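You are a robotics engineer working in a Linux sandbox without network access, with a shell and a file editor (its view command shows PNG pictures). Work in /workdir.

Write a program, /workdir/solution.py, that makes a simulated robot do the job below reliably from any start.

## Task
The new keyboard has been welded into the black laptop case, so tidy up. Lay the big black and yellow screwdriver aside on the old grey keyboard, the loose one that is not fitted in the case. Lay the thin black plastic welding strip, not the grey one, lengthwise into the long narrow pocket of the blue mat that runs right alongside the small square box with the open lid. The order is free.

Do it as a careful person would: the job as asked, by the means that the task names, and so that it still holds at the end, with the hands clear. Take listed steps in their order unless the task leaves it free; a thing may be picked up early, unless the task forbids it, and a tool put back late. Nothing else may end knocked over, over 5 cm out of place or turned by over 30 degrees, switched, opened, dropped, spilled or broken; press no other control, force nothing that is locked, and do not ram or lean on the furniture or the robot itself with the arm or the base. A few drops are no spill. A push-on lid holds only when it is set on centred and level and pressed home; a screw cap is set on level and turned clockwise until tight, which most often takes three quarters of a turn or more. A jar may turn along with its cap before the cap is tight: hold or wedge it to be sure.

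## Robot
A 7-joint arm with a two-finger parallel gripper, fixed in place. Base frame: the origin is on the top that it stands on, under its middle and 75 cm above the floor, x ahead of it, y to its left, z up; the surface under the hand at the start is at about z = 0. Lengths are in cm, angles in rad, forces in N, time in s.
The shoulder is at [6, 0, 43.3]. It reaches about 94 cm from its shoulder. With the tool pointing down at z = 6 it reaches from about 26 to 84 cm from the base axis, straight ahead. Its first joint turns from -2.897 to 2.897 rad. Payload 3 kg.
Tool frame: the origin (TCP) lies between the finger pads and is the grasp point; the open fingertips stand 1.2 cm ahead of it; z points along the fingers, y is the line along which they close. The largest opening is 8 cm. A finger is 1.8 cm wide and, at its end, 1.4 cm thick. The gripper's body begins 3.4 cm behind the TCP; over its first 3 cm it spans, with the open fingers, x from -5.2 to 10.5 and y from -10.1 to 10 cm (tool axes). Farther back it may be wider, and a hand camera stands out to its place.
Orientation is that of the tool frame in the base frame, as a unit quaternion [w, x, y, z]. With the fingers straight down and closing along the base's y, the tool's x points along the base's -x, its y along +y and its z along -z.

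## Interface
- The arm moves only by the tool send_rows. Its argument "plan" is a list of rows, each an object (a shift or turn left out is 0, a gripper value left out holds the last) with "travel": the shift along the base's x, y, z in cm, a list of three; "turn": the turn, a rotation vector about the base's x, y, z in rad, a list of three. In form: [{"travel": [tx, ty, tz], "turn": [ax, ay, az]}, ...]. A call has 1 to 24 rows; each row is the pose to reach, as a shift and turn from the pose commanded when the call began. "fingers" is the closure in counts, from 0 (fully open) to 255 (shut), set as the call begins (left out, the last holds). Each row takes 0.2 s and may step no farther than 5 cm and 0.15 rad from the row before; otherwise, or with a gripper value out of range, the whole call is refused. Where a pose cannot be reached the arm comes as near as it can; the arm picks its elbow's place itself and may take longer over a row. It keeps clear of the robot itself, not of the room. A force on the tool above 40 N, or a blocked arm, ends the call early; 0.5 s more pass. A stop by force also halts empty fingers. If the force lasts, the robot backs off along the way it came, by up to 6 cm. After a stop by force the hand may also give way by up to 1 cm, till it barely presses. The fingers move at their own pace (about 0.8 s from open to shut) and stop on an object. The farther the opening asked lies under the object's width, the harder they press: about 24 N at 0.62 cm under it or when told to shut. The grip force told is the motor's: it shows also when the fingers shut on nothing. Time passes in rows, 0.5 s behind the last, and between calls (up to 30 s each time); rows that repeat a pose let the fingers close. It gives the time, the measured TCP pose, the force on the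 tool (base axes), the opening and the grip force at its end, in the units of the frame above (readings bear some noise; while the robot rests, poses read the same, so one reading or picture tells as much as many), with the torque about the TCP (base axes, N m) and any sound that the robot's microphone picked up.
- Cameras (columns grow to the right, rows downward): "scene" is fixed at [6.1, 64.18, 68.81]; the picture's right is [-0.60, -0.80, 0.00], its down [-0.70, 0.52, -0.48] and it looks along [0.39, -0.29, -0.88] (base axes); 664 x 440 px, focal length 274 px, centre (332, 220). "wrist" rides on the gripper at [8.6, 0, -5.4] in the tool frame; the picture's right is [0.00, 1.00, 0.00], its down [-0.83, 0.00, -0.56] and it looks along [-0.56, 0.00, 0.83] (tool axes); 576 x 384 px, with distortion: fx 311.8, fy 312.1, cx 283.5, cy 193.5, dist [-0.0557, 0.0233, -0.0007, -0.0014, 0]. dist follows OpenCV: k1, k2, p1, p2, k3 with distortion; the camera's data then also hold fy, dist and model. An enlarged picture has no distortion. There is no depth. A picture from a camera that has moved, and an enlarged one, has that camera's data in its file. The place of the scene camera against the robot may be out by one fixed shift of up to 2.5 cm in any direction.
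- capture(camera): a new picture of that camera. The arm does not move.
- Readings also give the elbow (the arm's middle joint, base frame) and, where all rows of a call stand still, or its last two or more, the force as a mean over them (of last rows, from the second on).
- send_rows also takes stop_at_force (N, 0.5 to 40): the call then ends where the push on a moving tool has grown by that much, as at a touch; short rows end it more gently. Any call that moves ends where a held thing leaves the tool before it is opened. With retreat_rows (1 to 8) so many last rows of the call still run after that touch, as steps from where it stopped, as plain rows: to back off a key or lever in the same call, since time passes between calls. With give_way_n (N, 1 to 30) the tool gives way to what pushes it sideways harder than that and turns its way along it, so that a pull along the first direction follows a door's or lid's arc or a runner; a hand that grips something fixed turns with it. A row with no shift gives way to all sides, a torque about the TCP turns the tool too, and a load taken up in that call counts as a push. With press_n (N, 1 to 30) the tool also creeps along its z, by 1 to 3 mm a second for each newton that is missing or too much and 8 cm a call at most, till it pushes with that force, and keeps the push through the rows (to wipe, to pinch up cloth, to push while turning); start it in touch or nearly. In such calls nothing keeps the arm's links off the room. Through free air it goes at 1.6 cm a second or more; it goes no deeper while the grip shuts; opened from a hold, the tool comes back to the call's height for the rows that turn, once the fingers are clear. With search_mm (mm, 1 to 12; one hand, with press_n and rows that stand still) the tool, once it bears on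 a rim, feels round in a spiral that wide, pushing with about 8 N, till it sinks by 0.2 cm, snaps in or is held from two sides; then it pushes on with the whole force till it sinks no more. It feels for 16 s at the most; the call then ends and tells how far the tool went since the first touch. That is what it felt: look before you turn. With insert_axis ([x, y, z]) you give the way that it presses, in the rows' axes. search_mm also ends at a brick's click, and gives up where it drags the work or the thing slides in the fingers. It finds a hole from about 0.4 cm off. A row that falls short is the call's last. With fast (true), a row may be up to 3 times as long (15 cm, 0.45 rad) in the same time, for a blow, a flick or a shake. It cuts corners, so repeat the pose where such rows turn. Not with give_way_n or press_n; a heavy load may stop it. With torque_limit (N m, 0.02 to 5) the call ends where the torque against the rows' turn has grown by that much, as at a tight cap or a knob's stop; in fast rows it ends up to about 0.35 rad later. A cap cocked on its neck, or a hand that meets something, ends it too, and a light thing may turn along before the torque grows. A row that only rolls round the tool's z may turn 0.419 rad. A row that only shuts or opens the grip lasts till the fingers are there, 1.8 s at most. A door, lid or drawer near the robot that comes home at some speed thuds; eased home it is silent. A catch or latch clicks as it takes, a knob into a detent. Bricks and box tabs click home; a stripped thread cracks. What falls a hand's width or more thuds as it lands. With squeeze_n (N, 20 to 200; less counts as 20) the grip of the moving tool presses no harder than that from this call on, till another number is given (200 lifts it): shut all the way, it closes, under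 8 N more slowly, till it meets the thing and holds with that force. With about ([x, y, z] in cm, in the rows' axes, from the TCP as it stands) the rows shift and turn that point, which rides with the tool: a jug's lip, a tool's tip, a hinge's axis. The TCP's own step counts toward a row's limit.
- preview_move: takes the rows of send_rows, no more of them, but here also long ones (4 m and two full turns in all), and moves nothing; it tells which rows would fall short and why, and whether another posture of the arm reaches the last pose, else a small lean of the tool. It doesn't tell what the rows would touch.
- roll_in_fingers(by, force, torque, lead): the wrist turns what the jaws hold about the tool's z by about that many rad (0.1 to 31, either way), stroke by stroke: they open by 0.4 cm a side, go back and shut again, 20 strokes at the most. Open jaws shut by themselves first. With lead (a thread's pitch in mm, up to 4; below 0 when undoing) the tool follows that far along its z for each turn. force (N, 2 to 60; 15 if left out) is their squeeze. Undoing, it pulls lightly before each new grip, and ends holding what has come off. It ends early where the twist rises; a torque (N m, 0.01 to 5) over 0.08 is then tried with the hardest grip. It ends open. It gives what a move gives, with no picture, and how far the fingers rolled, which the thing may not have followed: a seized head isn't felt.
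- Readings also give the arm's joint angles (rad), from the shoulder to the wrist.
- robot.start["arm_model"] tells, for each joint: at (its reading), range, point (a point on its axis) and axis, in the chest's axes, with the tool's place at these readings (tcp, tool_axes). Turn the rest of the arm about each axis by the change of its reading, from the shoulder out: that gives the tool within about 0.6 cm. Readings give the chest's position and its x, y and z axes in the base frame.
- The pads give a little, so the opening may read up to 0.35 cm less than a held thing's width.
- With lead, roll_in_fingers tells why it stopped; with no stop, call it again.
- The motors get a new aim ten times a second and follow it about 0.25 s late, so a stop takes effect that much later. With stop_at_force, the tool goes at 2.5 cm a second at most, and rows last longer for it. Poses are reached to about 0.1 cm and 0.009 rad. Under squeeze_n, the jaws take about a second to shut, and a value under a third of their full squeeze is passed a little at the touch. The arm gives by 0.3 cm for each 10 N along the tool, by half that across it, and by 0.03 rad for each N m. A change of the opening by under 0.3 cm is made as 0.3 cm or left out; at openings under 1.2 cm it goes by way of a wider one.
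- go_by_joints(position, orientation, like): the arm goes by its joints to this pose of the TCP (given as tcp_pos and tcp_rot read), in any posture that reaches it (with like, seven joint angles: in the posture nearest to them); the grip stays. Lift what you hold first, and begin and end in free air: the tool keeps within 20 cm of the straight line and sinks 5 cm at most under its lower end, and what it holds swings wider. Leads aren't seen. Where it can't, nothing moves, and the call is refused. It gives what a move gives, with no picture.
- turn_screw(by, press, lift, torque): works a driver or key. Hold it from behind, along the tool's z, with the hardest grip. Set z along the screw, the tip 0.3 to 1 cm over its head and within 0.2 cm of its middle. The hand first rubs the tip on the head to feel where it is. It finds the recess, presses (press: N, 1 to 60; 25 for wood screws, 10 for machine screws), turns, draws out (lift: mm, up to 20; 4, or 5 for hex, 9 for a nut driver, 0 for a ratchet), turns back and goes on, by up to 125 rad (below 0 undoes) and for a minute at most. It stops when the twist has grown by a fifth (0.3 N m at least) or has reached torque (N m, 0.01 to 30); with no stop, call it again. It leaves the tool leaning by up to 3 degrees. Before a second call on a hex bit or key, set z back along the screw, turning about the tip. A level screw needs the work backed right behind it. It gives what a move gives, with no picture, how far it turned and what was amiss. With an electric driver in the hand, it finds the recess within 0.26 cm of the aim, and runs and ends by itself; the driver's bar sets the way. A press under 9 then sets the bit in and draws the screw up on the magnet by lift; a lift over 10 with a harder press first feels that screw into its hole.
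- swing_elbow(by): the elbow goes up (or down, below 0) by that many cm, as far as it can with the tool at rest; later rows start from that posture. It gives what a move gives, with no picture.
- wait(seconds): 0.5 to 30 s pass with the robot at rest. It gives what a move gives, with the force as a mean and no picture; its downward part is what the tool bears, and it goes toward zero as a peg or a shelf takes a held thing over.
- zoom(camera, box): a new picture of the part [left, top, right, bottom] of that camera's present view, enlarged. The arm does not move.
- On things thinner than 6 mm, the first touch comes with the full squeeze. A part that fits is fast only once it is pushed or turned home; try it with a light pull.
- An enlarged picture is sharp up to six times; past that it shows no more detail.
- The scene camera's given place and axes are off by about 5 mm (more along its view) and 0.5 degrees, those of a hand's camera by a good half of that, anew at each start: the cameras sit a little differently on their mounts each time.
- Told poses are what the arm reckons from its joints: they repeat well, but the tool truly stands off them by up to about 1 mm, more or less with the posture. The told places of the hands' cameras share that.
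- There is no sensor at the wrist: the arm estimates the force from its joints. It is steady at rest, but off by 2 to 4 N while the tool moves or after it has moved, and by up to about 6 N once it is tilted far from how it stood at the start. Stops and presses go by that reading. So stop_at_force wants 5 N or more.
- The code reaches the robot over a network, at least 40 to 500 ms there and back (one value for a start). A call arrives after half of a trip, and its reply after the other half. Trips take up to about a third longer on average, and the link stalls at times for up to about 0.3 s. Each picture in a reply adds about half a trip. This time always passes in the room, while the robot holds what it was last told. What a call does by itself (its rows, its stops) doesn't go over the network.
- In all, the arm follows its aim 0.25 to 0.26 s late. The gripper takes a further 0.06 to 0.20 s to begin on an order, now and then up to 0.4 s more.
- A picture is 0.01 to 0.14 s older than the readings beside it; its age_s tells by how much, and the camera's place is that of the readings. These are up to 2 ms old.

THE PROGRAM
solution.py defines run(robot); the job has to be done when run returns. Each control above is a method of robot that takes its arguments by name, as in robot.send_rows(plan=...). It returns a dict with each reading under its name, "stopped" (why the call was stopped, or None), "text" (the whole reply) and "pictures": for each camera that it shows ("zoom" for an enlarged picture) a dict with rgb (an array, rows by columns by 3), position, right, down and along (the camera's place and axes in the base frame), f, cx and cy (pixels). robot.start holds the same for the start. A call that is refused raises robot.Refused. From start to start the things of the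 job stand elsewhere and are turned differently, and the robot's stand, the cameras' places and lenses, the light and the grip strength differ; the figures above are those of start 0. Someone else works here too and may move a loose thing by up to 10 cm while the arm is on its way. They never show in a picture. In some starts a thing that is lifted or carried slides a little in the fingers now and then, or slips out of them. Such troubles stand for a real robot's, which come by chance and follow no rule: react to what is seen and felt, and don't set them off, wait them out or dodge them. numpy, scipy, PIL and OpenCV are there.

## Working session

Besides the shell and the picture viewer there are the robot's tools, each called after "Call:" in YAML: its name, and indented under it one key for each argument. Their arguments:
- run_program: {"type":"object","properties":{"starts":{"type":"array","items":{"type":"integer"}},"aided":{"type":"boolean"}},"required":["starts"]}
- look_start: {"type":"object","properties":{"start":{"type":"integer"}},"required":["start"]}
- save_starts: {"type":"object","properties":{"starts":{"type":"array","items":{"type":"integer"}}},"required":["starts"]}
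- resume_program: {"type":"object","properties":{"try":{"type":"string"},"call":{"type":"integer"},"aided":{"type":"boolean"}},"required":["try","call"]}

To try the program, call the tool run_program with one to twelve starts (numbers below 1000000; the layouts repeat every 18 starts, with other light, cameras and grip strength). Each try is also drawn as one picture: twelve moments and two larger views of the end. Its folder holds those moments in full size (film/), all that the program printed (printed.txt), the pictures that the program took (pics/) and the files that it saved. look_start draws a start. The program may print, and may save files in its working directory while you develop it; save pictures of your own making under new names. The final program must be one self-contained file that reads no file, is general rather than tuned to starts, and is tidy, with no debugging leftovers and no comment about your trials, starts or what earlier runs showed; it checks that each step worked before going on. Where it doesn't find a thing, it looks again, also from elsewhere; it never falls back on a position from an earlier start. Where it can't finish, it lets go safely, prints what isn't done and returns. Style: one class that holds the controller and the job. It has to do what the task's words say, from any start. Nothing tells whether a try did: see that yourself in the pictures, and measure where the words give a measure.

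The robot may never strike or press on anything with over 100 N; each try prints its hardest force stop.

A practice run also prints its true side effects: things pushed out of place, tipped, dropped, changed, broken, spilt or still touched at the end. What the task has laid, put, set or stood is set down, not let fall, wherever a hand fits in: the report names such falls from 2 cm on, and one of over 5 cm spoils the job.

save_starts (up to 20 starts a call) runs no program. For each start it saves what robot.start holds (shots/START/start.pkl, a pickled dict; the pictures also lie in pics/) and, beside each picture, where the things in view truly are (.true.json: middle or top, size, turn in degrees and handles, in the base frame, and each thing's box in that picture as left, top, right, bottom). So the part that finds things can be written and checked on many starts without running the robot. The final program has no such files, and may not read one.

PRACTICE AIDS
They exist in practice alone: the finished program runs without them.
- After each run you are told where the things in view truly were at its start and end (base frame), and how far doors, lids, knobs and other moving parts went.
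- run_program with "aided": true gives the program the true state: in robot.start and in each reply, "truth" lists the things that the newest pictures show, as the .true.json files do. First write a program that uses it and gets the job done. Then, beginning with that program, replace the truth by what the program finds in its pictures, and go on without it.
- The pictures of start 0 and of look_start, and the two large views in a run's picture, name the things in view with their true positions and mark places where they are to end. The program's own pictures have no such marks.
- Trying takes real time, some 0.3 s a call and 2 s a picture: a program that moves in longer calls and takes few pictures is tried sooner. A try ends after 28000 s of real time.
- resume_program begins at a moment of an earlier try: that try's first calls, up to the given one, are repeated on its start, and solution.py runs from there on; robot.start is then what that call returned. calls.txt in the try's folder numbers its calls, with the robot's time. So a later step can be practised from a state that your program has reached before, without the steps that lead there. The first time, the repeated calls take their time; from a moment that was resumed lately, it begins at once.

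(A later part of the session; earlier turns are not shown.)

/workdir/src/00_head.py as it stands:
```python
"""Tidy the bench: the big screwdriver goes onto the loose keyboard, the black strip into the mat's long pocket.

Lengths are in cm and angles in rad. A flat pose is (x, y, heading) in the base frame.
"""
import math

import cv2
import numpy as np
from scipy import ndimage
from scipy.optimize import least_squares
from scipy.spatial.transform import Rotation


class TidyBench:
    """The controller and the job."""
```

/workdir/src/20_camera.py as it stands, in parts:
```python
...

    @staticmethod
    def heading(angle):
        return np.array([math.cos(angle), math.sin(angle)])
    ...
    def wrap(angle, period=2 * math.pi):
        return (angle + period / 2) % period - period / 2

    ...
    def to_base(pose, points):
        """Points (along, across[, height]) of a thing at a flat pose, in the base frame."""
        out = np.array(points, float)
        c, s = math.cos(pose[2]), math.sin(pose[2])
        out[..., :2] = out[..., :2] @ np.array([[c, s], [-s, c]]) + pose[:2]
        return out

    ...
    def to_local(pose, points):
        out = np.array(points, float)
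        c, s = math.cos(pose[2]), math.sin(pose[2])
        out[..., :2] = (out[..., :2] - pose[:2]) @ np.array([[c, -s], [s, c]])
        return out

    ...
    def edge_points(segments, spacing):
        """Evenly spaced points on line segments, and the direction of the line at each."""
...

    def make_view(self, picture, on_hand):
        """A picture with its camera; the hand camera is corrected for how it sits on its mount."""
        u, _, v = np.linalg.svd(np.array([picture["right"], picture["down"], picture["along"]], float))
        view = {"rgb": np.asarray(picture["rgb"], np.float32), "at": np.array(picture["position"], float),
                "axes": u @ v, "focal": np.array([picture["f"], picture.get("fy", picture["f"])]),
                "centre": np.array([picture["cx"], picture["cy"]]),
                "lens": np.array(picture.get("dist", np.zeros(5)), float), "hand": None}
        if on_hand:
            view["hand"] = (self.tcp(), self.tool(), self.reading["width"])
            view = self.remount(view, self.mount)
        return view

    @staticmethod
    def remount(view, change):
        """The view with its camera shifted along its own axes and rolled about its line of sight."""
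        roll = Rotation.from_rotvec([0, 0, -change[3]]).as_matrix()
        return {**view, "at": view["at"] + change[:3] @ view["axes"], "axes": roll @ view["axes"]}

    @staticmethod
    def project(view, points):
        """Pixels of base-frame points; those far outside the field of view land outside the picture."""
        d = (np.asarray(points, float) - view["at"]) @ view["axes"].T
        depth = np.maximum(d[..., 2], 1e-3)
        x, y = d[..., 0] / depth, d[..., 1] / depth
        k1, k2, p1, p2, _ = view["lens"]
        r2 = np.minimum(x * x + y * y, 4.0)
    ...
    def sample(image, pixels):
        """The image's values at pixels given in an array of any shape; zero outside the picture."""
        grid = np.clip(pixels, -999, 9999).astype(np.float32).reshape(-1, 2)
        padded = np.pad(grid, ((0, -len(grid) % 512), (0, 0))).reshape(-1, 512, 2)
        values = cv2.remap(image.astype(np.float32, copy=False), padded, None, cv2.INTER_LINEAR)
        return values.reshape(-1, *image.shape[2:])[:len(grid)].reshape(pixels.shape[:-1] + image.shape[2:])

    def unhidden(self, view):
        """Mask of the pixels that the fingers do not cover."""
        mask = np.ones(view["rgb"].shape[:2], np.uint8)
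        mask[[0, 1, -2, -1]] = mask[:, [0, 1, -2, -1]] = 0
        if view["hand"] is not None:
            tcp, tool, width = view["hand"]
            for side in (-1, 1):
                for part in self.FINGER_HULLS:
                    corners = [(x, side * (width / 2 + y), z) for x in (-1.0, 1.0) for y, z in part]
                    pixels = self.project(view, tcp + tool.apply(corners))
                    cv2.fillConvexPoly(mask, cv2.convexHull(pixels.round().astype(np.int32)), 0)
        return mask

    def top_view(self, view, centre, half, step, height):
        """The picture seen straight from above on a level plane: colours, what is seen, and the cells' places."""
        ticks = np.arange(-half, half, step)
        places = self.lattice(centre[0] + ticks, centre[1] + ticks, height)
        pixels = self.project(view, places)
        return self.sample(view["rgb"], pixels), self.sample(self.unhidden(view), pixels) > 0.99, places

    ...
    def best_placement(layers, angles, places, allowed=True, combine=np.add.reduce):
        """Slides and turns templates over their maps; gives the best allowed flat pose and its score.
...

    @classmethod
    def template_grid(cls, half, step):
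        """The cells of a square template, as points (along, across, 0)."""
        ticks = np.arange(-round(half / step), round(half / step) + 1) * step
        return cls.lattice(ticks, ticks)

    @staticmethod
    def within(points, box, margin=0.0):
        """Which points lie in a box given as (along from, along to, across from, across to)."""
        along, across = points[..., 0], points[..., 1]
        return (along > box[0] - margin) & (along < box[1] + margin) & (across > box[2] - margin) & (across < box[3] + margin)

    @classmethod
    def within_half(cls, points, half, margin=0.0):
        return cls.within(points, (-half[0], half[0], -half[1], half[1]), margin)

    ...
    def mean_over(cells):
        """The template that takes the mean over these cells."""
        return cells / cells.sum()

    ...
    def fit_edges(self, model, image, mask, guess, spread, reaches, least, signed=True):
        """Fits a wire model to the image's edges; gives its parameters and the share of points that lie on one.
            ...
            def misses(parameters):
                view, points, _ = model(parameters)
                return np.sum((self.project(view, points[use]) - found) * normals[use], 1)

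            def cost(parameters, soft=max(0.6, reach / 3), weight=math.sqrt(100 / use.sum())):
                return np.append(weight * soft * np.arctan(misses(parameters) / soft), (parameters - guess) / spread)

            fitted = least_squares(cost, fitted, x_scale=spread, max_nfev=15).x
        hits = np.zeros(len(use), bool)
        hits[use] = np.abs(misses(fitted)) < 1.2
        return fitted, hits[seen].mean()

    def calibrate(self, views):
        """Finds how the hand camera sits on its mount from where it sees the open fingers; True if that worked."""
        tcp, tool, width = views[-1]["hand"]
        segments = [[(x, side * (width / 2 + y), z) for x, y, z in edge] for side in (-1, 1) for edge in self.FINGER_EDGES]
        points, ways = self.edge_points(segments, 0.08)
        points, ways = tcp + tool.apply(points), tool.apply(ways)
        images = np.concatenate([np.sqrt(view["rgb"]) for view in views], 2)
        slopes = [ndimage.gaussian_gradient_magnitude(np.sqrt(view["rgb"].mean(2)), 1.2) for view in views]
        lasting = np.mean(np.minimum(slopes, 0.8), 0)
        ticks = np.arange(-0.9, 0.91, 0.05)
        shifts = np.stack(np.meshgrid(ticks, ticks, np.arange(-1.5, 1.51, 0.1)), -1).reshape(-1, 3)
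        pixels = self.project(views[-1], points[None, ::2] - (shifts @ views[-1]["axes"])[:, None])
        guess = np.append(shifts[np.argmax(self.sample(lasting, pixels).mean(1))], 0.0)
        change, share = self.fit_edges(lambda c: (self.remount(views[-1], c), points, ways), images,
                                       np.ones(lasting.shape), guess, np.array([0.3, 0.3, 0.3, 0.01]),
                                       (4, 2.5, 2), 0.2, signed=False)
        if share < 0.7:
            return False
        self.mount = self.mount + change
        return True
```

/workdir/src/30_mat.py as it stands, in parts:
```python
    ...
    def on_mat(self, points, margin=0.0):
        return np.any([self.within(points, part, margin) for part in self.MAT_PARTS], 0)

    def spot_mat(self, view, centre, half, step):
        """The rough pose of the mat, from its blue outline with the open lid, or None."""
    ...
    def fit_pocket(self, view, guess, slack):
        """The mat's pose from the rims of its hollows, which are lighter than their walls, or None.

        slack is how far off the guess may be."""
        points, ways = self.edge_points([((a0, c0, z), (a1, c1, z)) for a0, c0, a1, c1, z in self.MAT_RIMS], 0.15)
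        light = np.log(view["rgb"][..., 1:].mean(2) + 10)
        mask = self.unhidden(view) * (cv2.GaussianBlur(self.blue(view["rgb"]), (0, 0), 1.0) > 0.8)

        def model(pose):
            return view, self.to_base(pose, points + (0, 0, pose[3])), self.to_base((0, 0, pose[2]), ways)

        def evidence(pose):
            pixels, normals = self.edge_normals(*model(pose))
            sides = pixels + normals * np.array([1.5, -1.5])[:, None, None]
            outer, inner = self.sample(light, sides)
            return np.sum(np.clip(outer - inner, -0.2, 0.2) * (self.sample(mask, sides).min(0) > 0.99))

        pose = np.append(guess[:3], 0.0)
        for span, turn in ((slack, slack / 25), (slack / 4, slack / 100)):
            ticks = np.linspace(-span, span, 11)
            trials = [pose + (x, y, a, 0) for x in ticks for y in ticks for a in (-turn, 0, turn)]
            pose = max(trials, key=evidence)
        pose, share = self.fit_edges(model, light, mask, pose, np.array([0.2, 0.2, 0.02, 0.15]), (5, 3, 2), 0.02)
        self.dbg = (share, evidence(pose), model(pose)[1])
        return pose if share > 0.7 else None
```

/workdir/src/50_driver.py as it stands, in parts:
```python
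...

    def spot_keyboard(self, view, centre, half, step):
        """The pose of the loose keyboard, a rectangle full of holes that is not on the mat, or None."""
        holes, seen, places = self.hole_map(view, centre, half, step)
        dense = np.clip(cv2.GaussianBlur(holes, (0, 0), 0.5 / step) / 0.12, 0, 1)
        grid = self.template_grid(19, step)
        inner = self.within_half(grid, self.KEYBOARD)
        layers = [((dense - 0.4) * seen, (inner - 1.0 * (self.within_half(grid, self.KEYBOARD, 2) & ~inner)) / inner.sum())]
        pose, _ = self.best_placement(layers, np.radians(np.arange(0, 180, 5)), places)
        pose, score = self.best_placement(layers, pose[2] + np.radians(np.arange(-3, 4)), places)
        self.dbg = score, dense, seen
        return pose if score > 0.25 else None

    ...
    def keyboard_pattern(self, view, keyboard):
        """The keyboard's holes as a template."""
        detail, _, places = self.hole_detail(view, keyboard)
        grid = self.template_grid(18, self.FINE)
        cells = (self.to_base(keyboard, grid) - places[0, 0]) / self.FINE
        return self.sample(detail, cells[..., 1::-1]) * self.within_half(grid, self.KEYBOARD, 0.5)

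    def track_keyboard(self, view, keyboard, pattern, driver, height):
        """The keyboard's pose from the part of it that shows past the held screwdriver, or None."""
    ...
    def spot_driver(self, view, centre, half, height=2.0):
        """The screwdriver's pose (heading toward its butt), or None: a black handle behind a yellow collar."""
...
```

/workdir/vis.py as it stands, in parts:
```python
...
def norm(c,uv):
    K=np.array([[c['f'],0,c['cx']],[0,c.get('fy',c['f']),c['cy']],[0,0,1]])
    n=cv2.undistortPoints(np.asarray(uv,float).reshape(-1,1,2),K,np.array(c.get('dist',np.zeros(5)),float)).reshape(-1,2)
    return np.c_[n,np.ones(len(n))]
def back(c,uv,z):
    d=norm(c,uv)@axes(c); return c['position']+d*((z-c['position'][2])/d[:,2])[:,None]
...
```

```bash
cd /workdir; cp -r src src_v0; cat > src/10_const.py <<'E'
    # The hand, in the tool frame; on the fingers, y is counted outward from a pad's face.
    CAMERA, CAMERA_TILT = np.array([8.6, 0.0, -5.4]), 0.597
    TIP, TIP_HALF_WIDTH, FINGER_DEPTH, OPEN = 1.2, 0.75, 1.45, 8.0
    FINGER_EDGES = (((0.88, 0.925, -0.55), (0.81, 0.96, 0.85)), ((0.88, 1.415, -0.55), (0.80, 1.465, 0.8)),
                    ((-0.875, 0.1, -0.6), (-0.875, 0.8, -0.6)), ((0.62, 0.15, 1.09), (0.62, 0.85, 1.09)))
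    FINGER_HULLS = (((-0.08, 1.1), (1.6, 1.1), (-0.08, -0.7), (1.6, -0.7)),
                    ((0.7, -0.5), (1.8, -0.5), (2.0, -3.4), (3.3, -3.4)))
    # The wrist's range of headings, from the direction in which the arm reaches out.
    WRIST_RANGE = (-1.95, 3.5)

    # The mat's frame starts in the middle of the long pocket: along the pocket, and across it toward the boxes.
    # A box is (along from, along to, across from, across to[, height]); the last part is the open lid.
    MAT_PARTS = ((-13.0, 32.1, -23.4, 6.6), (-10.85, 32.1, 6.05, 8.3), (-1.75, 2.25, 8.3, 14.8))
    MAT_AND_CASE = (-13.0, 31.5, -30.5, 7.5)
    MAT_RELIEF = ((-13.0, 32.1, -23.4, 8.3, 0.2), (-10.7, 27.5, -2.1, -1.6, 0.6), (-10.7, -10.1, -23.4, 1.6, 0.6),
                  (-5.9, -5.42, -1.6, 1.6, 0.6), (5.42, 5.9, -1.6, 1.6, 0.6), (12.4, 13.4, -0.3, 1.6, 0.6),
                  (13.2, 27.5, -1.6, -0.3, 0.6), (27.3, 32.1, -23.4, 8.3, 0.6), (-10.8, 12.05, 1.6, 8.3, 0.8),
                  (12.05, 27.3, 6.05, 8.3, 0.8), (-10.8, -1.8, 1.6, 8.3, 1.0), (-9.2, -7.8, 1.1, 1.6, 1.0),
                  (-5.1, -3.7, 1.1, 1.6, 1.0))
    # A rim runs from (along, across) to (along, across) at a height, with its hollow on the right.
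    MAT_RIMS = ((5.2, -1.6, -5.2, -1.6, 0.6), (-5.42, -1.4, -5.42, 1.0, 0.6), (-1.4, 1.6, 5.2, 1.6, 0.83),
                (5.42, 1.0, 5.42, -1.4, 0.6), (-6.1, -1.6, -9.9, -1.6, 0.6), (-10.12, -1.4, -10.12, 1.0, 0.6),
                (-5.92, 1.0, -5.92, -1.4, 0.6), (12.0, -1.6, 6.1, -1.6, 0.6), (5.9, -1.4, 5.9, 1.0, 0.6),
                (6.1, 1.6, 12.0, 1.6, 0.83), (1.85, 2.23, -1.45, 2.23, 0.83), (-1.45, 6.46, 1.85, 6.46, 0.83),
                (2.05, 6.2, 2.05, 2.45, 0.83), (11.3, 2.23, 2.8, 2.23, 0.83), (2.56, 2.45, 2.56, 6.5, 0.83),
                (2.8, 6.76, 11.3, 6.76, 0.83), (11.5, 6.5, 11.5, 2.45, 0.83))
    FLOOR, RIB, CLUTTER = 0.2, 0.6, 1.1

    # Half lengths and half widths.
    POCKET, STRIP, KEYBOARD = np.array([5.42, 1.6]), np.array([4.81, 0.85]), np.array([15.5, 5.8])
    STRIP_THICKNESS, KEYBOARD_TOP = 0.2, 0.5
    # The strip lies a little off the pocket's middle, clear of the lid's tab that juts over it.
    STRIP_GOAL, STRIP_OPENING = np.array([0.0, -0.25, 0.0]), 2.25

    # The screwdriver's parts, from its middle toward the butt.
    COLLAR, HANDLE, CAP, DRIVER_GRIP = (-0.2, 0.9), (1.0, 10.9), (11.0, 11.65), 4.5
    DRIVER_OPENING, DRIVER_GRIP_HEIGHT, CARRY_HEIGHT = 5.5, 2.25, 7.0

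    FINE = 0.15
    SWEEP = ((48, 0), (40, 28), (20, 46), (55, 45), (40, -25))
    ATTEMPTS = 7

    def __init__(self, robot):
        self.robot = robot
        self.reading = robot.start
        self.mount = np.zeros(4)
        self.calibrated = False
        self.opening_to_release = None
        self.mat = self.keyboard = self.keyboard_holes = self.driver = self.strip = self.clutter = None
        self.nudged_from = None

E
python - <<'E'
p='/workdir/src/20_camera.py'; s=open(p).read()
a=s.index('    def make_view'); b=s.index('    @staticmethod\n    def remount')
s=s[:a]+'''    def make_view(self, picture, on_hand):
        """A picture with its camera, and the mask of its pixels that no finger covers."""
        u, _, v = np.linalg.svd(np.array([picture["right"], picture["down"], picture["along"]], float))
        view = {"rgb": np.asarray(picture["rgb"], np.float32), "at": np.array(picture["position"], float),
                "axes": u @ v, "focal": np.array([picture["f"], picture.get("fy", picture["f"])]),
                "centre": np.array([picture["cx"], picture["cy"]]),
                "lens": np.array(picture.get("dist", np.zeros(5)), float)}
        view["clear"] = np.pad(np.ones(np.subtract(view["rgb"].shape[:2], 4), np.uint8), 2)
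        if on_hand:
            view = self.remount(view, self.mount)
            for part in self.FINGER_HULLS:
                for finger in self.on_fingers([(x, y, z) for x in (-1.0, 1.0) for y, z in part]):
                    outline = cv2.convexHull(self.project(view, finger).round().astype(np.int32))
                    cv2.fillConvexPoly(view["clear"], outline, 0)
        return view

    def on_fingers(self, points):
        """Where these points of a finger are now in the base frame, for each of the two fingers."""
        spread = np.array(points) + (0, self.reading["width"] / 2, 0)
        return [self.tcp() + self.tool().apply(spread * (1, side, 1)) for side in (-1, 1)]

    def look(self, camera="wrist"):
        return self.make_view(self.robot.capture(camera=camera)["pictures"][camera], camera == "wrist")

'''+s[b:]
a=s.index('    def unhidden'); b=s.index('    def top_view')
s=s[:a]+s[b:]
s=s.replace('self.sample(self.unhidden(view), pixels)','self.sample(view["clear"], pixels)')
s=s.replace('''        hits = np.zeros(len(use), bool)
        hits[use] = np.abs(misses(fitted)) < 1.2
        return fitted, hits[seen].mean()
''','''        return fitted, np.sum(np.abs(misses(fitted)) < 1.2) / max(seen.sum(), 0.2 * len(seen))
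''')
a=s.index('        tcp, tool, width = views[-1]["hand"]'); b=s.index('        images = np.concatenate')
s=s[:a]+'''        edges = np.reshape(self.on_fingers(np.reshape(self.FINGER_EDGES, (-1, 3))), (-1, 2, 3))
        points, ways = self.edge_points(edges, 0.08)
'''+s[b:]
s=s.replace('''        """Finds how the hand camera sits on its mount from where it sees the open fingers; True if that worked."""''','''        """Finds how the hand camera sits on its mount from where it sees the open fingers; the last view is fresh."""''')
s=s.replace('''        if share < 0.7:
            return False
        self.mount = self.mount + change
        return True
''','''        if share > 0.7:
            self.mount, self.calibrated = change, True
''')
s=s.replace('''    @staticmethod
    def lattice''','''    @classmethod
    def compose(cls, pose, inner):
        """The flat pose of a thing whose pose is given relative to another's."""
        return np.append(cls.to_base(pose, inner[:2]), pose[2] + inner[2])

    @classmethod
    def relative(cls, pose, other):
        return np.append(cls.to_local(pose, other[:2]), cls.wrap(other[2] - pose[2]))

    @classmethod
    def inverse(cls, pose):
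        return cls.relative(pose, np.zeros(3))

    @staticmethod
    def lattice''')
a=s.index('    @staticmethod\n    def backproject'); b=s.index('    @staticmethod\n    def sample')
s=s[:a]+s[b:]
a=s.index('    @staticmethod\n    def heading'); b=s.index('    @staticmethod\n    def wrap')
s=s[:a]+s[b:]
open(p,'w').write(s)

p='/workdir/src/30_mat.py'; s=open(p).read()
s=s.replace('self.unhidden(view)','view["clear"]').replace("        self.dbg = (share, evidence(pose), model(pose)[1])\n","")
s=s.replace('''        """The mat's pose from the rims of its hollows, which are lighter than their walls, or None.

        slack is how far off the guess may be."""''','''        """The mat's pose (x, y, heading, lift) from the rims of its hollows, or None.

        A rim is lighter than the wall under it. slack is how far off the guess may be."""''')
s+='''    def see_mat(self, view, place):
        rough = self.spot_mat(view, place, 40, 0.5)
        return None if rough is None else self.fit_pocket(view, rough, 0.8)

    def look_on_mat(self):
        """A wrist view in the mat's frame, and whether the mat was where expected.

        The mat's pose is measured anew, since the arm's readings are off a little differently in each posture."""
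        view = self.look()
        mat = self.fit_pocket(view, self.mat, 0.6)
        if mat is not None:
            self.mat = mat
        turn = Rotation.from_euler("z", self.mat[2]).as_matrix()
        place = self.to_local(self.mat, view["at"]) - (0, 0, self.mat[3])
        return {**view, "at": place, "axes": view["axes"] @ turn}, mat is not None

    def map_clutter(self, view, strip):
        """Notes where broad things other than the strip stand on the mat, such as the laptop case."""
        rgb, seen, places = self.top_view(view, strip, 15, 0.1, self.FLOOR)
        other = seen & (self.blue(rgb) < 0.5) & self.on_mat(places) & ~self.within_half(self.to_local(strip, places), self.STRIP, 0.4)
        broad = cv2.morphologyEx(other.astype(np.uint8), cv2.MORPH_OPEN, cv2.getStructuringElement(cv2.MORPH_ELLIPSE, (13, 13)))
        self.clutter = cv2.morphologyEx(broad, cv2.MORPH_CLOSE, cv2.getStructuringElement(cv2.MORPH_ELLIPSE, (31, 31))), places[0, 0, :2]

    def ground(self, points):
        """The height of the mat, or of what stands on it, under points of the mat's frame."""
        heights = np.max([self.within(points, box) * box[4] for box in self.MAT_RELIEF], 0)
        if self.clutter is None:
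            return heights
        cells = (points[..., :2] - self.clutter[1]) / 0.1
        return np.where(self.sample(self.clutter[0], cells[..., ::-1]) > 0.5, self.CLUTTER, heights)

    def highest(self, pose, box, margin=0.0):
        """The highest ground under a box that lies at a flat pose."""
        along, across = (np.linspace(lo - margin, hi + margin, round((hi - lo) / 0.2) + 3) for lo, hi in (box[:2], box[2:]))
        return float(self.ground(self.to_base(pose, self.lattice(along, across))).max())

'''
open(p,'w').write(s)

p='/workdir/src/50_driver.py'; s=open(p).read()
import re
s=re.sub(r"        self\.dbg = .*\n","",s)
s=s.replace("return pose if score > 0.25 else None","return pose if score > least else None").replace("def spot_keyboard(self, view, centre, half, step):","def spot_keyboard(self, view, centre, half, step, least):")
open(p,'w').write(s)
E
cat > src/40_strip.py <<'E'
    # ------------------------------------------------------------------ seeing the strip (in the mat's frame)

    def spot_strip(self, view, centre, half):
        """The strip's pose, or None: a bar of its size that is much darker than all four of its sides."""
        rgb, seen, places = self.top_view(view, centre, half, self.FINE, self.RIB)
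        if not seen.any():
            return None
        light = np.log(rgb.max(2) + 12)
        light[~seen] = np.median(light[seen])
        grid = self.template_grid(6, self.FINE)
        inner, (length, width) = self.mean_over(self.within_half(grid, self.STRIP, -0.1)), self.STRIP
        borders = [self.within(grid * (1, side, 1), (-length, length, width + 0.1, width + 0.55)) for side in (-1, 1)]
        borders += [self.within(grid * (end, 1, 1), (length + 0.1, length + 0.55, -width, width)) for end in (-1, 1)]
        layers = [(light, self.mean_over(border) - inner) for border in borders]
        for _ in range(3):
            rough, contrast = self.best_placement(layers, np.radians(np.arange(-88, 92, 4)), places, seen,
                                                  lambda s: (2 * np.minimum(s[0], s[1]) + (s[2] + s[3]) / 2) / 3)
            if contrast < 0.45:
                break
            strip = self.fit_strip(view, self.resting(rough), 0.35)
            if strip is not None:
                return strip
            seen &= np.linalg.norm(places[..., :2] - rough[:2], axis=2) > 3
        return None

    def resting(self, strip):
        """The strip's full pose (along, across, heading, height, slope) as it would rest on the ground there."""
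        along = np.linspace(-1, 1, 65) * (self.STRIP[0] - 0.05)
        across = np.linspace(-1, 1, 9) * (self.STRIP[1] - 0.05)
        profile = self.ground(self.to_base(strip, self.lattice(along, across))).max(1)
        slopes = np.linspace(-0.2, 0.2, 101)
        heights = np.max(profile - np.outer(slopes, along), 1)
        best = np.argmin(heights + 0.05 * np.abs(slopes))
        return np.array([*strip[:3], heights[best] + self.STRIP_THICKNESS / 2, slopes[best]])

    def fit_strip(self, view, guess, slack):
        """The strip's full pose from its rounded outline, or None. Its height is taken mainly from the guess."""
        bevel = self.STRIP_THICKNESS / 2
        length, width = self.STRIP - bevel
        sides = self.edge_points([[(s * a, s * width, 0) for a in (0.3 - length, length - 0.3)] for s in (-1, 1)], 0.2)
        ends = self.edge_points([[(s * length, s * c, 0) for c in (width - 0.2, 0.2 - width)] for s in (-1, 1)], 0.05)
        points, ways = map(np.concatenate, zip(sides, ends))
        outward = np.cross(self.to_local(guess, view["at"]) - points - (0, 0, guess[3]), ways)
        points += bevel * outward / np.linalg.norm(outward, axis=1, keepdims=True)

        def model(pose):
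            raised = points * (1, pose[5], 1) + np.outer(pose[3] + pose[4] * points[:, 0], (0, 0, 1))
            return view, self.to_base(pose, raised), self.to_base((0, 0, pose[2]), ways)

        red, _, blue = view["rgb"].transpose(2, 0, 1)
        image = 8 * np.maximum(blue - red, 0) / (blue + red + 8) + 0.25 * np.sqrt(blue)
        reach = max(3, slack * view["focal"][0] / np.linalg.norm(view["at"] - (*guess[:2], guess[3])))
        strip, share = self.fit_edges(model, image, view["clear"], np.append(guess, 1.0),
                                      np.array([0.3, 0.3, 0.05, 0.04, 0.01, 0.02]), (reach, reach, 4, 2.5), 0.15)
        return strip[:5] if share > 0.7 and abs(strip[5] - 1) < 0.12 else None

E
cat > src/60_motion.py <<'E'
    # ------------------------------------------------------------------ motion

    def tcp(self):
        return np.array(self.reading["tcp_pos"], float)

    def tool(self):
        return Rotation.from_quat(np.roll(self.reading["tcp_rot"], -1))

    @staticmethod
    def orientation(heading, tilt):
        """Fingers down with the camera behind them as seen along the heading, then tilted to look farther down."""
        return Rotation.from_euler("ZY", [heading, tilt + math.pi])

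    def hand(self):
        """The hand's flat pose."""
        closing = self.tool().apply([0, 1, 0])
        return np.append(self.tcp()[:2], math.atan2(-closing[0], closing[1]))

    def wrist_heading(self, pose):
        """A flat pose's heading as the wrist gets there, and by how much that is beyond the wrist's range."""
        middle = math.atan2(pose[1], pose[0]) + np.mean(self.WRIST_RANGE)
        turn, limit = self.wrap(pose[2] - middle), np.ptp(self.WRIST_RANGE) / 2
        return middle + np.clip(turn, -limit, limit), max(abs(turn) - limit, 0.0)

    def move(self, pose, height, tilt=0.0, step=4.0, **options):
        """Takes the TCP straight to a flat pose and height; False if a touch that was asked for ended the move."""
        goal = np.array([*pose[:2], height, self.wrist_heading(pose)[0], tilt])
        for _ in range(6):
            tool, hand = self.tool(), self.hand()
            heading = self.wrist_heading(hand)[0]
            heading += self.wrap(hand[2] - heading)
            lean = (self.orientation(heading, 0).inv() * tool).as_rotvec()[1]
            start = np.array([*self.tcp(), heading, lean])
            count = math.ceil(max(np.linalg.norm((goal - start)[:3]) / step, np.linalg.norm((goal - start)[3:]) / 0.11, 1))
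            stages = start + np.outer(np.arange(1, min(count, 24) + 1) / count, goal - start)
            rows = [{"travel": (stage - start)[:3].tolist(), "turn": (self.orientation(*stage[3:]) * tool.inv()).as_rotvec().tolist()}
                    for stage in stages]
            self.reading = self.robot.send_rows(plan=rows, **options)
            stopped = self.reading["stopped"]
            if stopped and "as much as was asked" not in stopped:
                raise RuntimeError(stopped)
            if stopped or count <= 24:
                break
        return not stopped

    def move_exactly(self, pose, height, **options):
        """Moves, and takes up what is left of the way."""
        for _ in range(3):
            if not self.move(pose, height, **options):
                return False
            miss = self.relative(pose, self.hand())
            if np.linalg.norm([*miss[:2], self.tcp()[2] - height]) < 0.05 and abs(miss[2]) < 0.006:
                break
        if np.linalg.norm(self.tcp() - (*pose[:2], height)) > 0.5:
            raise RuntimeError("the hand cannot get there")
        return True

    def move_on_mat(self, pose, tips, **options):
        """Takes the hand to a pose in the mat's frame, with the fingertips at that height."""
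        return self.move_exactly(self.compose(self.mat, pose), tips + self.TIP + self.mat[3], **options)

    def hand_on_mat(self):
        """The hand's pose in the mat's frame, and the height of its fingertips."""
        return self.relative(self.mat, self.hand()), self.tcp()[2] - self.TIP - self.mat[3]

    def rise(self, height, step=4.0):
        if self.tcp()[2] < height - 0.3:
            self.move(self.hand(), height, step=step)

    def set_fingers(self, opening, squeeze=200):
        """Opens or shuts the fingers, and gives the opening at which they come to rest."""
        counts = round(255 * (1 - opening / self.OPEN))
        self.robot.send_rows(plan=[{"travel": [0, 0, 0]}], fingers=counts, squeeze_n=squeeze)
        self.reading = self.robot.wait(seconds=0.6)
        return self.reading["width"]

    def lower_to_touch(self, expected):
        """Goes down till the hand or its load bears on something; a touch above the expected height is tried again."""
        pose = self.hand()
        for _ in range(3):
            if self.move(pose, self.TIP, step=0.15, stop_at_force=5) or self.tcp()[2] < expected:
                return

    def release(self):
        opening, self.opening_to_release = self.opening_to_release, None
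        self.set_fingers(opening)

    def let_go(self):
        """Sets down what the hand still holds and draws the hand back."""
        self.reading = self.robot.wait(seconds=0.5)
        if self.opening_to_release is not None:
            if self.reading["width"] > 1.0:
                self.lower_to_touch(3.0)
            self.release()
        self.rise(12)

    def look_from_above(self, place, height, heading=None):
        """Brings the open hand's camera over a place; toward the end of the reach it looks on at a slant."""
        self.rise(12)
        if heading is None:
            heading = math.atan2(place[1], place[0])
        tilt = np.interp(math.hypot(*place[:2]), (55, 75), (self.CAMERA_TILT, 0.15))
        tool = self.orientation(heading, tilt)
        sight = tool.apply([-math.sin(self.CAMERA_TILT), 0, math.cos(self.CAMERA_TILT)])
        tcp = np.array([*place[:2], 0.0]) + sight * height / sight[2] - tool.apply(self.CAMERA)
        tcp[:2] *= np.clip(math.hypot(*tcp[:2]), 30, 70) / math.hypot(*tcp[:2])
        self.move((*tcp[:2], heading), min(tcp[2], 31), tilt, fingers=0)
        if self.reading["width"] < self.OPEN - 0.1:
            self.reading = self.robot.wait(seconds=0.8)

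E
cat > src/70_job.py <<'E'
    # ------------------------------------------------------------------ finding things

    def search(self, name, spot, hints, height, middle=(0, 0)):
        """Looks at the hinted places and then round the bench till spot(view, place) finds the thing; gives pose and view.

        A thing that shows off to the side is looked at again from over its middle."""
        for place in itertools.chain(hints, self.SWEEP):
            for _ in range(3):
                self.look_from_above(place, height)
                view = self.look()
                if not self.calibrated:
                    self.calibrate([self.first_view, view])
                    view = self.look()
                pose = spot(view, place)
                if pose is None:
                    break
                place, before = self.to_base(pose, middle), place
                if math.dist(place, before[:2]) < 6:
                    return pose, view
        raise RuntimeError(f"the {name} is not to be seen")

    def hints(self, known, spot_in_scene, middle=(0, 0)):
        """Where a thing was last seen, and then where the fixed camera shows it."""
        if known is not None:
            yield self.to_base(known, middle)
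        pose = spot_in_scene(self.look("scene"))
        if pose is not None:
            yield self.to_base(pose, middle)

    def find_mat(self):
        middle = (7, -4)
        hints = self.hints(self.mat, lambda view: self.spot_mat(view, (35, 0), 70, 1.0), middle)
        self.mat, _ = self.search("blue mat", self.see_mat, hints, 38, middle)

    def find_keyboard(self):
        hints = self.hints(self.keyboard, lambda view: self.spot_keyboard(view, (35, 10), 65, 0.3, 0.25))
        self.keyboard, view = self.search("loose keyboard", lambda view, place: self.spot_keyboard(view, place, 36, 0.2, 0.4),
                                          hints, 36)
        self.keyboard_holes = self.keyboard_pattern(view, self.keyboard)
        return view

    def find_driver(self):
        middle = (2, 0)
        hints = [self.to_base(pose, at) for pose, at in ((self.driver, middle), (self.mat, (8, -16)), (self.keyboard, (0, 0)),
                                                         (self.mat, (28, -10))) if pose is not None]
        self.driver, _ = self.search("screwdriver", lambda view, place: self.spot_driver(view, place, 24), hints, 30, middle)

    def find_strip(self):
        """Looks over the mat from close by, beginning where the strip was last seen."""
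        places = [(4, 0), (4, 0), (18, 0), (4, -12), (18, -12), (-8, 0), (4, 12)]
        if self.strip is not None:
            places.insert(0, (self.strip[:2] + (4, 0)) / 2)
        self.clutter = None
        for place in places:
            self.look_from_above(self.to_base(self.mat, place), 23, self.mat[2] - math.pi / 2)
            view, mat_seen = self.look_on_mat()
            if not mat_seen and math.hypot(*place) < 10:
                self.find_mat()
                continue
            strip = self.spot_strip(view, place, 17)
            if strip is not None:
                self.map_clutter(view, strip)
                self.strip = self.resting(strip)
                return
        raise RuntimeError("the black strip is not to be seen")

    # ------------------------------------------------------------------ laying the screwdriver aside

    def driver_is_laid(self):
        driver = self.spot_driver(self.find_keyboard(), self.keyboard, 24)
        if driver is None:
            return False
        self.driver = driver
        ends = self.to_local(self.keyboard, self.to_base(driver, [(-self.CAP[1], 0), (self.CAP[1], 0)]))
        return bool(self.within_half(ends, self.KEYBOARD - (0.3, 2.0)).all())

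    def lay_driver(self):
        self.find_driver()
        self.pick_driver()
        self.carry_driver()
        self.lower_to_touch(3.0)
        if self.tcp()[2] > 4.0:
            raise RuntimeError("the screwdriver met something above the keyboard")
        self.release()
        self.rise(12, 2.0)

    def pick_driver(self):
        grip = self.compose(self.driver, (self.DRIVER_GRIP, 0, 0))
        self.move(grip, 13)
        self.set_fingers(self.DRIVER_OPENING)
        for height, step in ((7.5, 2.0), (4.0, 1.0), (self.DRIVER_GRIP_HEIGHT, 0.25)):
            self.move(grip, height, step=step, stop_at_force=6)
            if self.tcp()[2] > height + 0.7:
                raise RuntimeError("the fingers met something on their way to the screwdriver")
            seen = self.spot_driver(self.look(), self.driver, 14)
            if seen is None or not self.within(self.to_local(self.driver, seen[:2]), (-0.8, 1.8, -0.8, 0.8)):
                raise RuntimeError("the screwdriver is no longer where it was")
        self.opening_to_release = self.DRIVER_OPENING - 0.7
        if not 2.2 < self.set_fingers(0) < 3.8:
            raise RuntimeError("the fingers did not close on the screwdriver's handle")
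        self.rise(self.CARRY_HEIGHT, 1.0)

    def carry_driver(self):
        """Brings the screwdriver low over the keyboard, and follows the keyboard if that has been moved."""
        held = np.array([-self.DRIVER_GRIP, 0.0, 0.0])
        for _ in range(5):
            goal = self.hand_over_keyboard(held)
            self.rise(self.CARRY_HEIGHT, 1.0)
            try:
                self.move_exactly(goal, self.CARRY_HEIGHT, step=2.5)
                self.move(goal, 4.0, step=0.5, stop_at_force=6)
            finally:
                self.driver = self.compose(self.hand(), held)
            view = self.look()
            seen = self.spot_driver(view, self.driver, 14, self.tcp()[2] - 0.2)
            if seen is not None and abs(self.relative(self.hand(), seen)[2]) < 0.3:
                held[0] = self.to_local(self.hand(), seen[:2])[0] - 0.7
            self.follow_keyboard(view)
            miss = self.relative(self.hand_over_keyboard(held), self.hand())
            if self.within_half(miss, (2.2, 1.2)) and abs(miss[2]) < 0.1:
                return

    def hand_over_keyboard(self, held):
        """The handiest pose of the hand that has the screwdriver lengthwise on the keyboard's middle."""
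        def effort(pose):
            heading, beyond = self.wrist_heading(pose)
            return abs(heading - self.wrist_heading(self.hand())[0]) + 20 * beyond + max(math.hypot(*pose[:2]) - 79, 0)

        return min((self.compose(self.keyboard + (0, 0, turn), self.inverse(held)) for turn in (0, math.pi)), key=effort)

    def follow_keyboard(self, view):
        """Updates the keyboard's pose with the screwdriver in hand, from higher up if need be."""
        for height in (None, 9, 16):
            if height is not None:
                self.rise(height, 1.0)
                view = self.look()
            keyboard = self.track_keyboard(view, self.keyboard, self.keyboard_holes, self.driver, self.tcp()[2] - 0.2)
            if keyboard is not None:
                self.keyboard = keyboard
                return
        raise RuntimeError("the loose keyboard is out of sight")

    # ------------------------------------------------------------------ laying the strip into its pocket

    def strip_overhang(self):
        """By how much each end of the strip juts over the pocket's rim, along and across; and the ends themselves."""
        ends = self.to_base(self.strip, [(-self.STRIP[0], 0), (self.STRIP[0], 0)])
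        return np.abs(ends) + (0, self.STRIP[1]) - self.POCKET, ends

    def strip_is_laid(self):
        """A strip right at the rim counts only if a finger has just passed over that rim without moving it."""
        self.find_strip()
        unmoved = self.nudged_from is not None and math.dist(self.nudged_from[:2], self.strip[:2]) < 0.1
        return self.strip_overhang()[0].max() < (0.08 if unmoved else -0.08)

    def lay_strip(self):
        self.nudged_from = None
        if self.plan_strip_grip()[2] > 0.08:
            self.place_strip(self.pick_strip())
        else:
            self.nudge_strip()

    def under_fingers(self, hand, inner, opening, margin=0.0):
        """The highest ground under the fingers as they move between two openings."""
        lo, hi, half = inner / 2, opening / 2 + self.FINGER_DEPTH, self.TIP_HALF_WIDTH
        return max(self.highest(hand, (-half, half, *span), margin) for span in ((lo + margin, hi), (-hi, -lo - margin)))

    def plan_strip_grip(self):
        """Where along the strip the fingers get lowest beside it: that offset, the fingertips' height and their bite."""
        best = None
        for offset in np.arange(-4.0, 4.01, 0.1):
            hand = self.compose(self.strip, (offset, 0, 0))
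            top = self.strip[3] + self.strip[4] * offset + self.STRIP_THICKNESS / 2
            grounds = np.array([self.under_fingers(hand, 2 * self.STRIP[1], self.STRIP_OPENING, margin)
                                for margin in (0.04, 0.1, 0.16, 0.22)])
            bites = np.clip(top - grounds, -0.02, self.STRIP_THICKNESS)
            merit = bites[0] + bites.mean() - 0.01 * abs(offset)
            if best is None or merit > best[0]:
                best = merit, offset, top - bites[0], bites[0]
        return best[1:]

    def pick_strip(self):
        """Takes the strip by its edges; gives its full pose relative to the fingertips."""
        offset, tips, _ = self.plan_strip_grip()
        self.move(self.compose(self.mat, self.compose(self.strip, (offset, 0, 0))), 9)
        self.set_fingers(self.STRIP_OPENING)
        for clearance in (0.9, 0.55, 0.55, 0.55):
            if not self.move_on_mat(self.compose(self.strip, (offset, 0, 0)), tips + clearance, step=1.0, stop_at_force=6):
                raise RuntimeError("the fingers met something on their way to the strip")
            strip = self.fit_strip(self.look_on_mat()[0], self.strip, 0.5)
            if strip is None:
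                raise RuntimeError("the strip is no longer where it was")
            self.strip = self.resting(strip)
            offset, tips, bite = self.plan_strip_grip()
            if bite < 0.05:
                raise RuntimeError("the fingers have no room beside the strip")
            grip = self.compose(self.strip, (offset, 0, 0))
            if clearance < 0.9 and self.within_half(self.relative(grip, self.hand_on_mat()[0]), (0.4, 0.12)):
                break
        self.move_on_mat(grip, tips + 0.04, step=0.1, stop_at_force=5)
        hand, tips = self.hand_on_mat()
        self.opening_to_release = self.STRIP_OPENING + 0.2
        if not 1.5 < self.set_fingers(0, 20) < 1.9:
            raise RuntimeError("the fingers did not close on the strip")
        return np.array([self.relative(hand, self.strip)[0], 0.0, 0.0, self.strip[3] - tips, self.strip[4]])

    def place_strip(self, held):
        """Carries the strip just clear of the mat, lines it up with the pocket by sight and lets it in from the rim."""
        hand, tips = self.hand_on_mat()
        carry = max(tips + 0.8, 1.5) + (2.0 if np.linalg.norm(hand[:2]) > 12 else 0.0)
        self.move(self.hand(), carry + self.TIP + self.mat[3], step=0.3)
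        goal = self.compose(self.STRIP_GOAL, self.inverse(held))
        self.move(self.compose(self.mat, goal), self.tcp()[2], step=1.0)
        for _ in range(4):
            rim = self.under_fingers(goal, 2 * self.STRIP[1], self.opening_to_release, 0.15)
            self.move_on_mat(goal, rim + 0.45, step=0.3, stop_at_force=6)
            view, _ = self.look_on_mat()
            hand, tips = self.hand_on_mat()
            strip = self.see_held_strip(view, np.append(self.compose(hand, held), (tips + held[3], held[4])))
            if strip is not None:
                held[:3] = self.relative(hand, strip)
            goal = self.compose(self.STRIP_GOAL, self.inverse(held))
            miss = self.relative(goal, hand)
            if self.within_half(miss, (0.12, 0.12)) and abs(miss[2]) < 0.02:
                break
        self.move_on_mat(goal, rim + 0.06, step=0.1, stop_at_force=5)
        self.release()
        self.strip = self.resting(self.STRIP_GOAL)
        self.rise(8, 1.0)

    def see_held_strip(self, view, guess):
        """The pose of the held strip, which may have slid lengthwise between the fingers, or None."""
        for slide in (0, 0.8, -0.8, 1.6, -1.6):
            strip = self.fit_strip(view, np.append(self.compose(guess, (slide, 0, 0)), guess[3:]), 0.45)
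            if strip is not None:
                return strip
        return None

    def nudge_strip(self):
        raise RuntimeError("no nudge yet")

    # ------------------------------------------------------------------ the job

    def attempt(self, is_done, do):
        """Works at one step until a fresh look shows it done; False if it never does."""
        for tries_left in range(self.ATTEMPTS, -1, -1):
            try:
                if self.mat is None:
                    self.find_mat()
                if is_done():
                    return True
                if tries_left:
                    do()
            except (RuntimeError, self.robot.Refused) as trouble:
                print(f"Trouble: {trouble}")
                self.recover()
        return False

    def recover(self):
        for _ in range(3):
            try:
                return self.let_go()
            except (RuntimeError, self.robot.Refused) as trouble:
                print(f"Trouble in letting go: {trouble}")

    def run(self):
        self.first_view = self.make_view(self.reading["pictures"]["wrist"], True)
        driver = "the screwdriver on the loose keyboard", self.driver_is_laid, self.lay_driver
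        strip = "the black strip in the long pocket", self.strip_is_laid, self.lay_strip
        done = {}
        for name, is_done, do in (driver, strip, driver):
            done[name] = self.attempt(is_done, do)
        self.recover()
        for name, finished in done.items():
            print(f"{'Done' if finished else 'Not done'}: {name}")


E
cat > src/80_run.py <<'E'
def run(robot):
    TidyBench(robot).run()
E
sed -i 's/^import math$/import itertools\nimport math/' src/00_head.py
cat > dev.py <<'E'


import pickle as _pk
class Dev(TidyBench):
    n = 0
    tr = None
    def log(s, *a):
        with np.printoptions(precision=2, suppress=True, linewidth=200):
            print(f"[{s.reading['time_s']:.0f}]", *a)
    def look(s, camera="wrist"):
        r = s.robot.capture(camera=camera)
        s.n += 1
        d = {k: v for k, v in s.reading.items() if k != 'pictures'}
        d.update(pictures=r['pictures'], truth=r.get('truth', []), mount=s.mount, mat=s.mat)
        _pk.dump(d, open(f'v{s.n:03d}.pkl', 'wb'))
        T = {t['name']: t for t in r.get('truth', [])}
        ex = [(n[:9], T[n]['centre'], T[n]['yaw'], T[n]['tilt']) for n in ('big flat screwdriver', 'black plastic strip', 'old laptop keyboard') if n in T]
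        s.log('look', s.n, camera, s.tcp(), s.reading['width'], *ex)
        return s.make_view(r['pictures'][camera], camera == 'wrist')
def _wrap(name):
    f = getattr(TidyBench, name)
    def g(s, *a, **k):
        r = f(s, *a, **k)
        s.log('  ', name, r if name not in ('calibrate', 'lower_to_touch', 'release') else (s.mount if name == 'calibrate' else (s.tcp(), s.hand_on_mat())))
        return r
    setattr(Dev, name, g)
for _n in ('calibrate', 'spot_mat', 'fit_pocket', 'spot_keyboard', 'track_keyboard', 'spot_driver', 'fit_strip', 'plan_strip_grip', 'set_fingers', 'lower_to_touch', 'release', 'pick_strip', 'driver_is_laid', 'strip_is_laid', 'nudge_strip'):
    _wrap(_n)
def _fe(s, model, *a, **k):
    r = TidyBench.fit_edges(s, model, *a, **k); print(f'      share {r[1]:.2f}', end=''); return r
Dev.fit_edges = _fe
def _mv(s, *a, **k):
    r = TidyBench.move(s, *a, **k)
    t = s.reading['text']
    if not r: s.log('   touch', s.tcp(), s.reading['contact_force'])
    if 'sound' in t or 'out of reach' in t: s.log('   NOTE', [l[:160] for l in t.split('\n') if 'sound' in l or 'out of reach' in l])
    return r
Dev.move = _mv
def run(robot):
    import sys, io, contextlib
    buf = io.StringIO()
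    try:
        with contextlib.redirect_stdout(buf):
            Dev(robot).run()
    finally:
        open('log.txt', 'w').write(buf.getvalue())
        print('\n'.join(l[:150] for l in buf.getvalue().split('\n') if l.startswith(('Trouble', 'Done', 'Not done'))))
E
cat > build.sh <<'E'
#!/bin/bash
cd /workdir; cat src/[0-9]*.py > final.py
if [ "$1" = dev ]; then cat final.py dev.py > solution.py; else cp final.py solution.py; fi
python -m py_compile solution.py && wc -l solution.py
E
chmod +x build.sh; ./build.sh dev
```

```text
943 solution.py
```

Call:
run_program:
  starts: [2]
  aided: true

```text
start 2: the program ran to its end; ended at 100 s after 66 calls; force stops 0; side effects: none; picture: runs/010_start2/film.png
truly, at the start (base frame, cm): big flat screwdriver middle [53.7, 9.0, 2.0], turned -115.0 degrees; old laptop keyboard middle [43.5, 49.1, 0.3], turned -178.0 degrees; black plastic strip middle [37.8, 8.2, 0.7], turned 74.0 degrees; long mat pocket top [36.7, 2.3, 0.2], turned 90.0 degrees; small screwdriver middle [28.9, 24.5, 1.7], turned -96.0 degrees; magnifying glass middle [20.0, 22.0, 0.9], turned 95.0 degrees; tweezers arm middle [33.0, 19.6, 1.1], turned to -0.0 degrees (shut 0.0, open 3.0); steel tweezers middle [33.0, 20.1, 0.6], turned 86.0 degrees; keyboard flat lead end middle [48.0, 23.6, 3.3], turned to -0.0 degrees (shut -25.0, open 150.0); steel pry tool middle [39.6, 14.4, 0.4], turned 88.0 degrees; sponge middle [30.0, 61.0, 1.6]; grey plastic strip middle [31.8, 9.2, 0.6], turned 83.0 degrees; keyboard flat lead middle [53.3, 25.4, 2.8], turned to -0.1 degrees (shut -25.0, open 150.0); pliers middle [55.1, 37.3, 0.8], turned 2.0 degrees; silicone repair mat middle [44.3, 11.7, 0.4], turned 90.0 degrees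; insulating tape middle [20.0, 63.0, 1.0], turned 90.0 degrees
truly, at the end (base frame, cm): big flat screwdriver middle [43.0, 48.5, 1.7], turned -180.0 degrees; old laptop keyboard middle [43.5, 49.1, 0.3], turned -178.0 degrees; tip thermometer middle [44.0, 63.0, 1.6], turned 90.0 degrees; pliers middle [55.1, 37.3, 0.8], turned 2.0 degrees; thermometer switch middle [48.8, 65.3, 3.1], turned to -12.0 degrees (shut -12.0, open 12.0); sponge middle [30.0, 61.0, 1.6]; keyboard flat lead end middle [48.1, 23.6, 3.2], turned to -0.1 degrees (shut -25.0, open 150.0); keyboard flat lead middle [53.3, 25.4, 2.7], turned to -0.6 degrees (shut -25.0, open 150.0); insulating tape middle [20.0, 63.0, 1.0], turned 90.0 degrees; memory module middle [37.0, 80.0, 0.6], turned 87.0 degrees; memory module middle [32.2, 80.0, 0.6], turned 90.0 degrees
truly, parts that move: tweezers arm turns from 0 (shut) to 3 (open) degrees: -0 at the start, -0 to -0 on the way, -0 at the end; keyboard flat lead end turns from -25 (shut) to 150 (open) degrees: -0 at the start, -0.1 to -0 on the way, -0.1 at the end; keyboard flat lead turns from -25 (shut) to 150 (open) degrees: -0.1 at the start, -0.6 to -0.1 on the way, -0.6 at the end; second parts box lid turns from 0 (shut) to 186 (open) degrees: -0 at the start, -0 to -0 on the way, -0 at the end; first parts box lid turns from 0 (shut) to 186 (open) degrees: -0 at the start, -0 to -0 on the way, -0 at the end; third parts box lid turns from 0 (shut) to 186 (open) degrees: 185.6 at the start, 185.6 to 185.8 on the way, 185.8 at the end; thermometer switch turns from -12 (shut) to 12 (open) degrees: -12 at the start, -12 to -12 on the way, -12 at the end
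Done: the screwdriver on the loose keyboard
Done: the black strip in the long pocket
```

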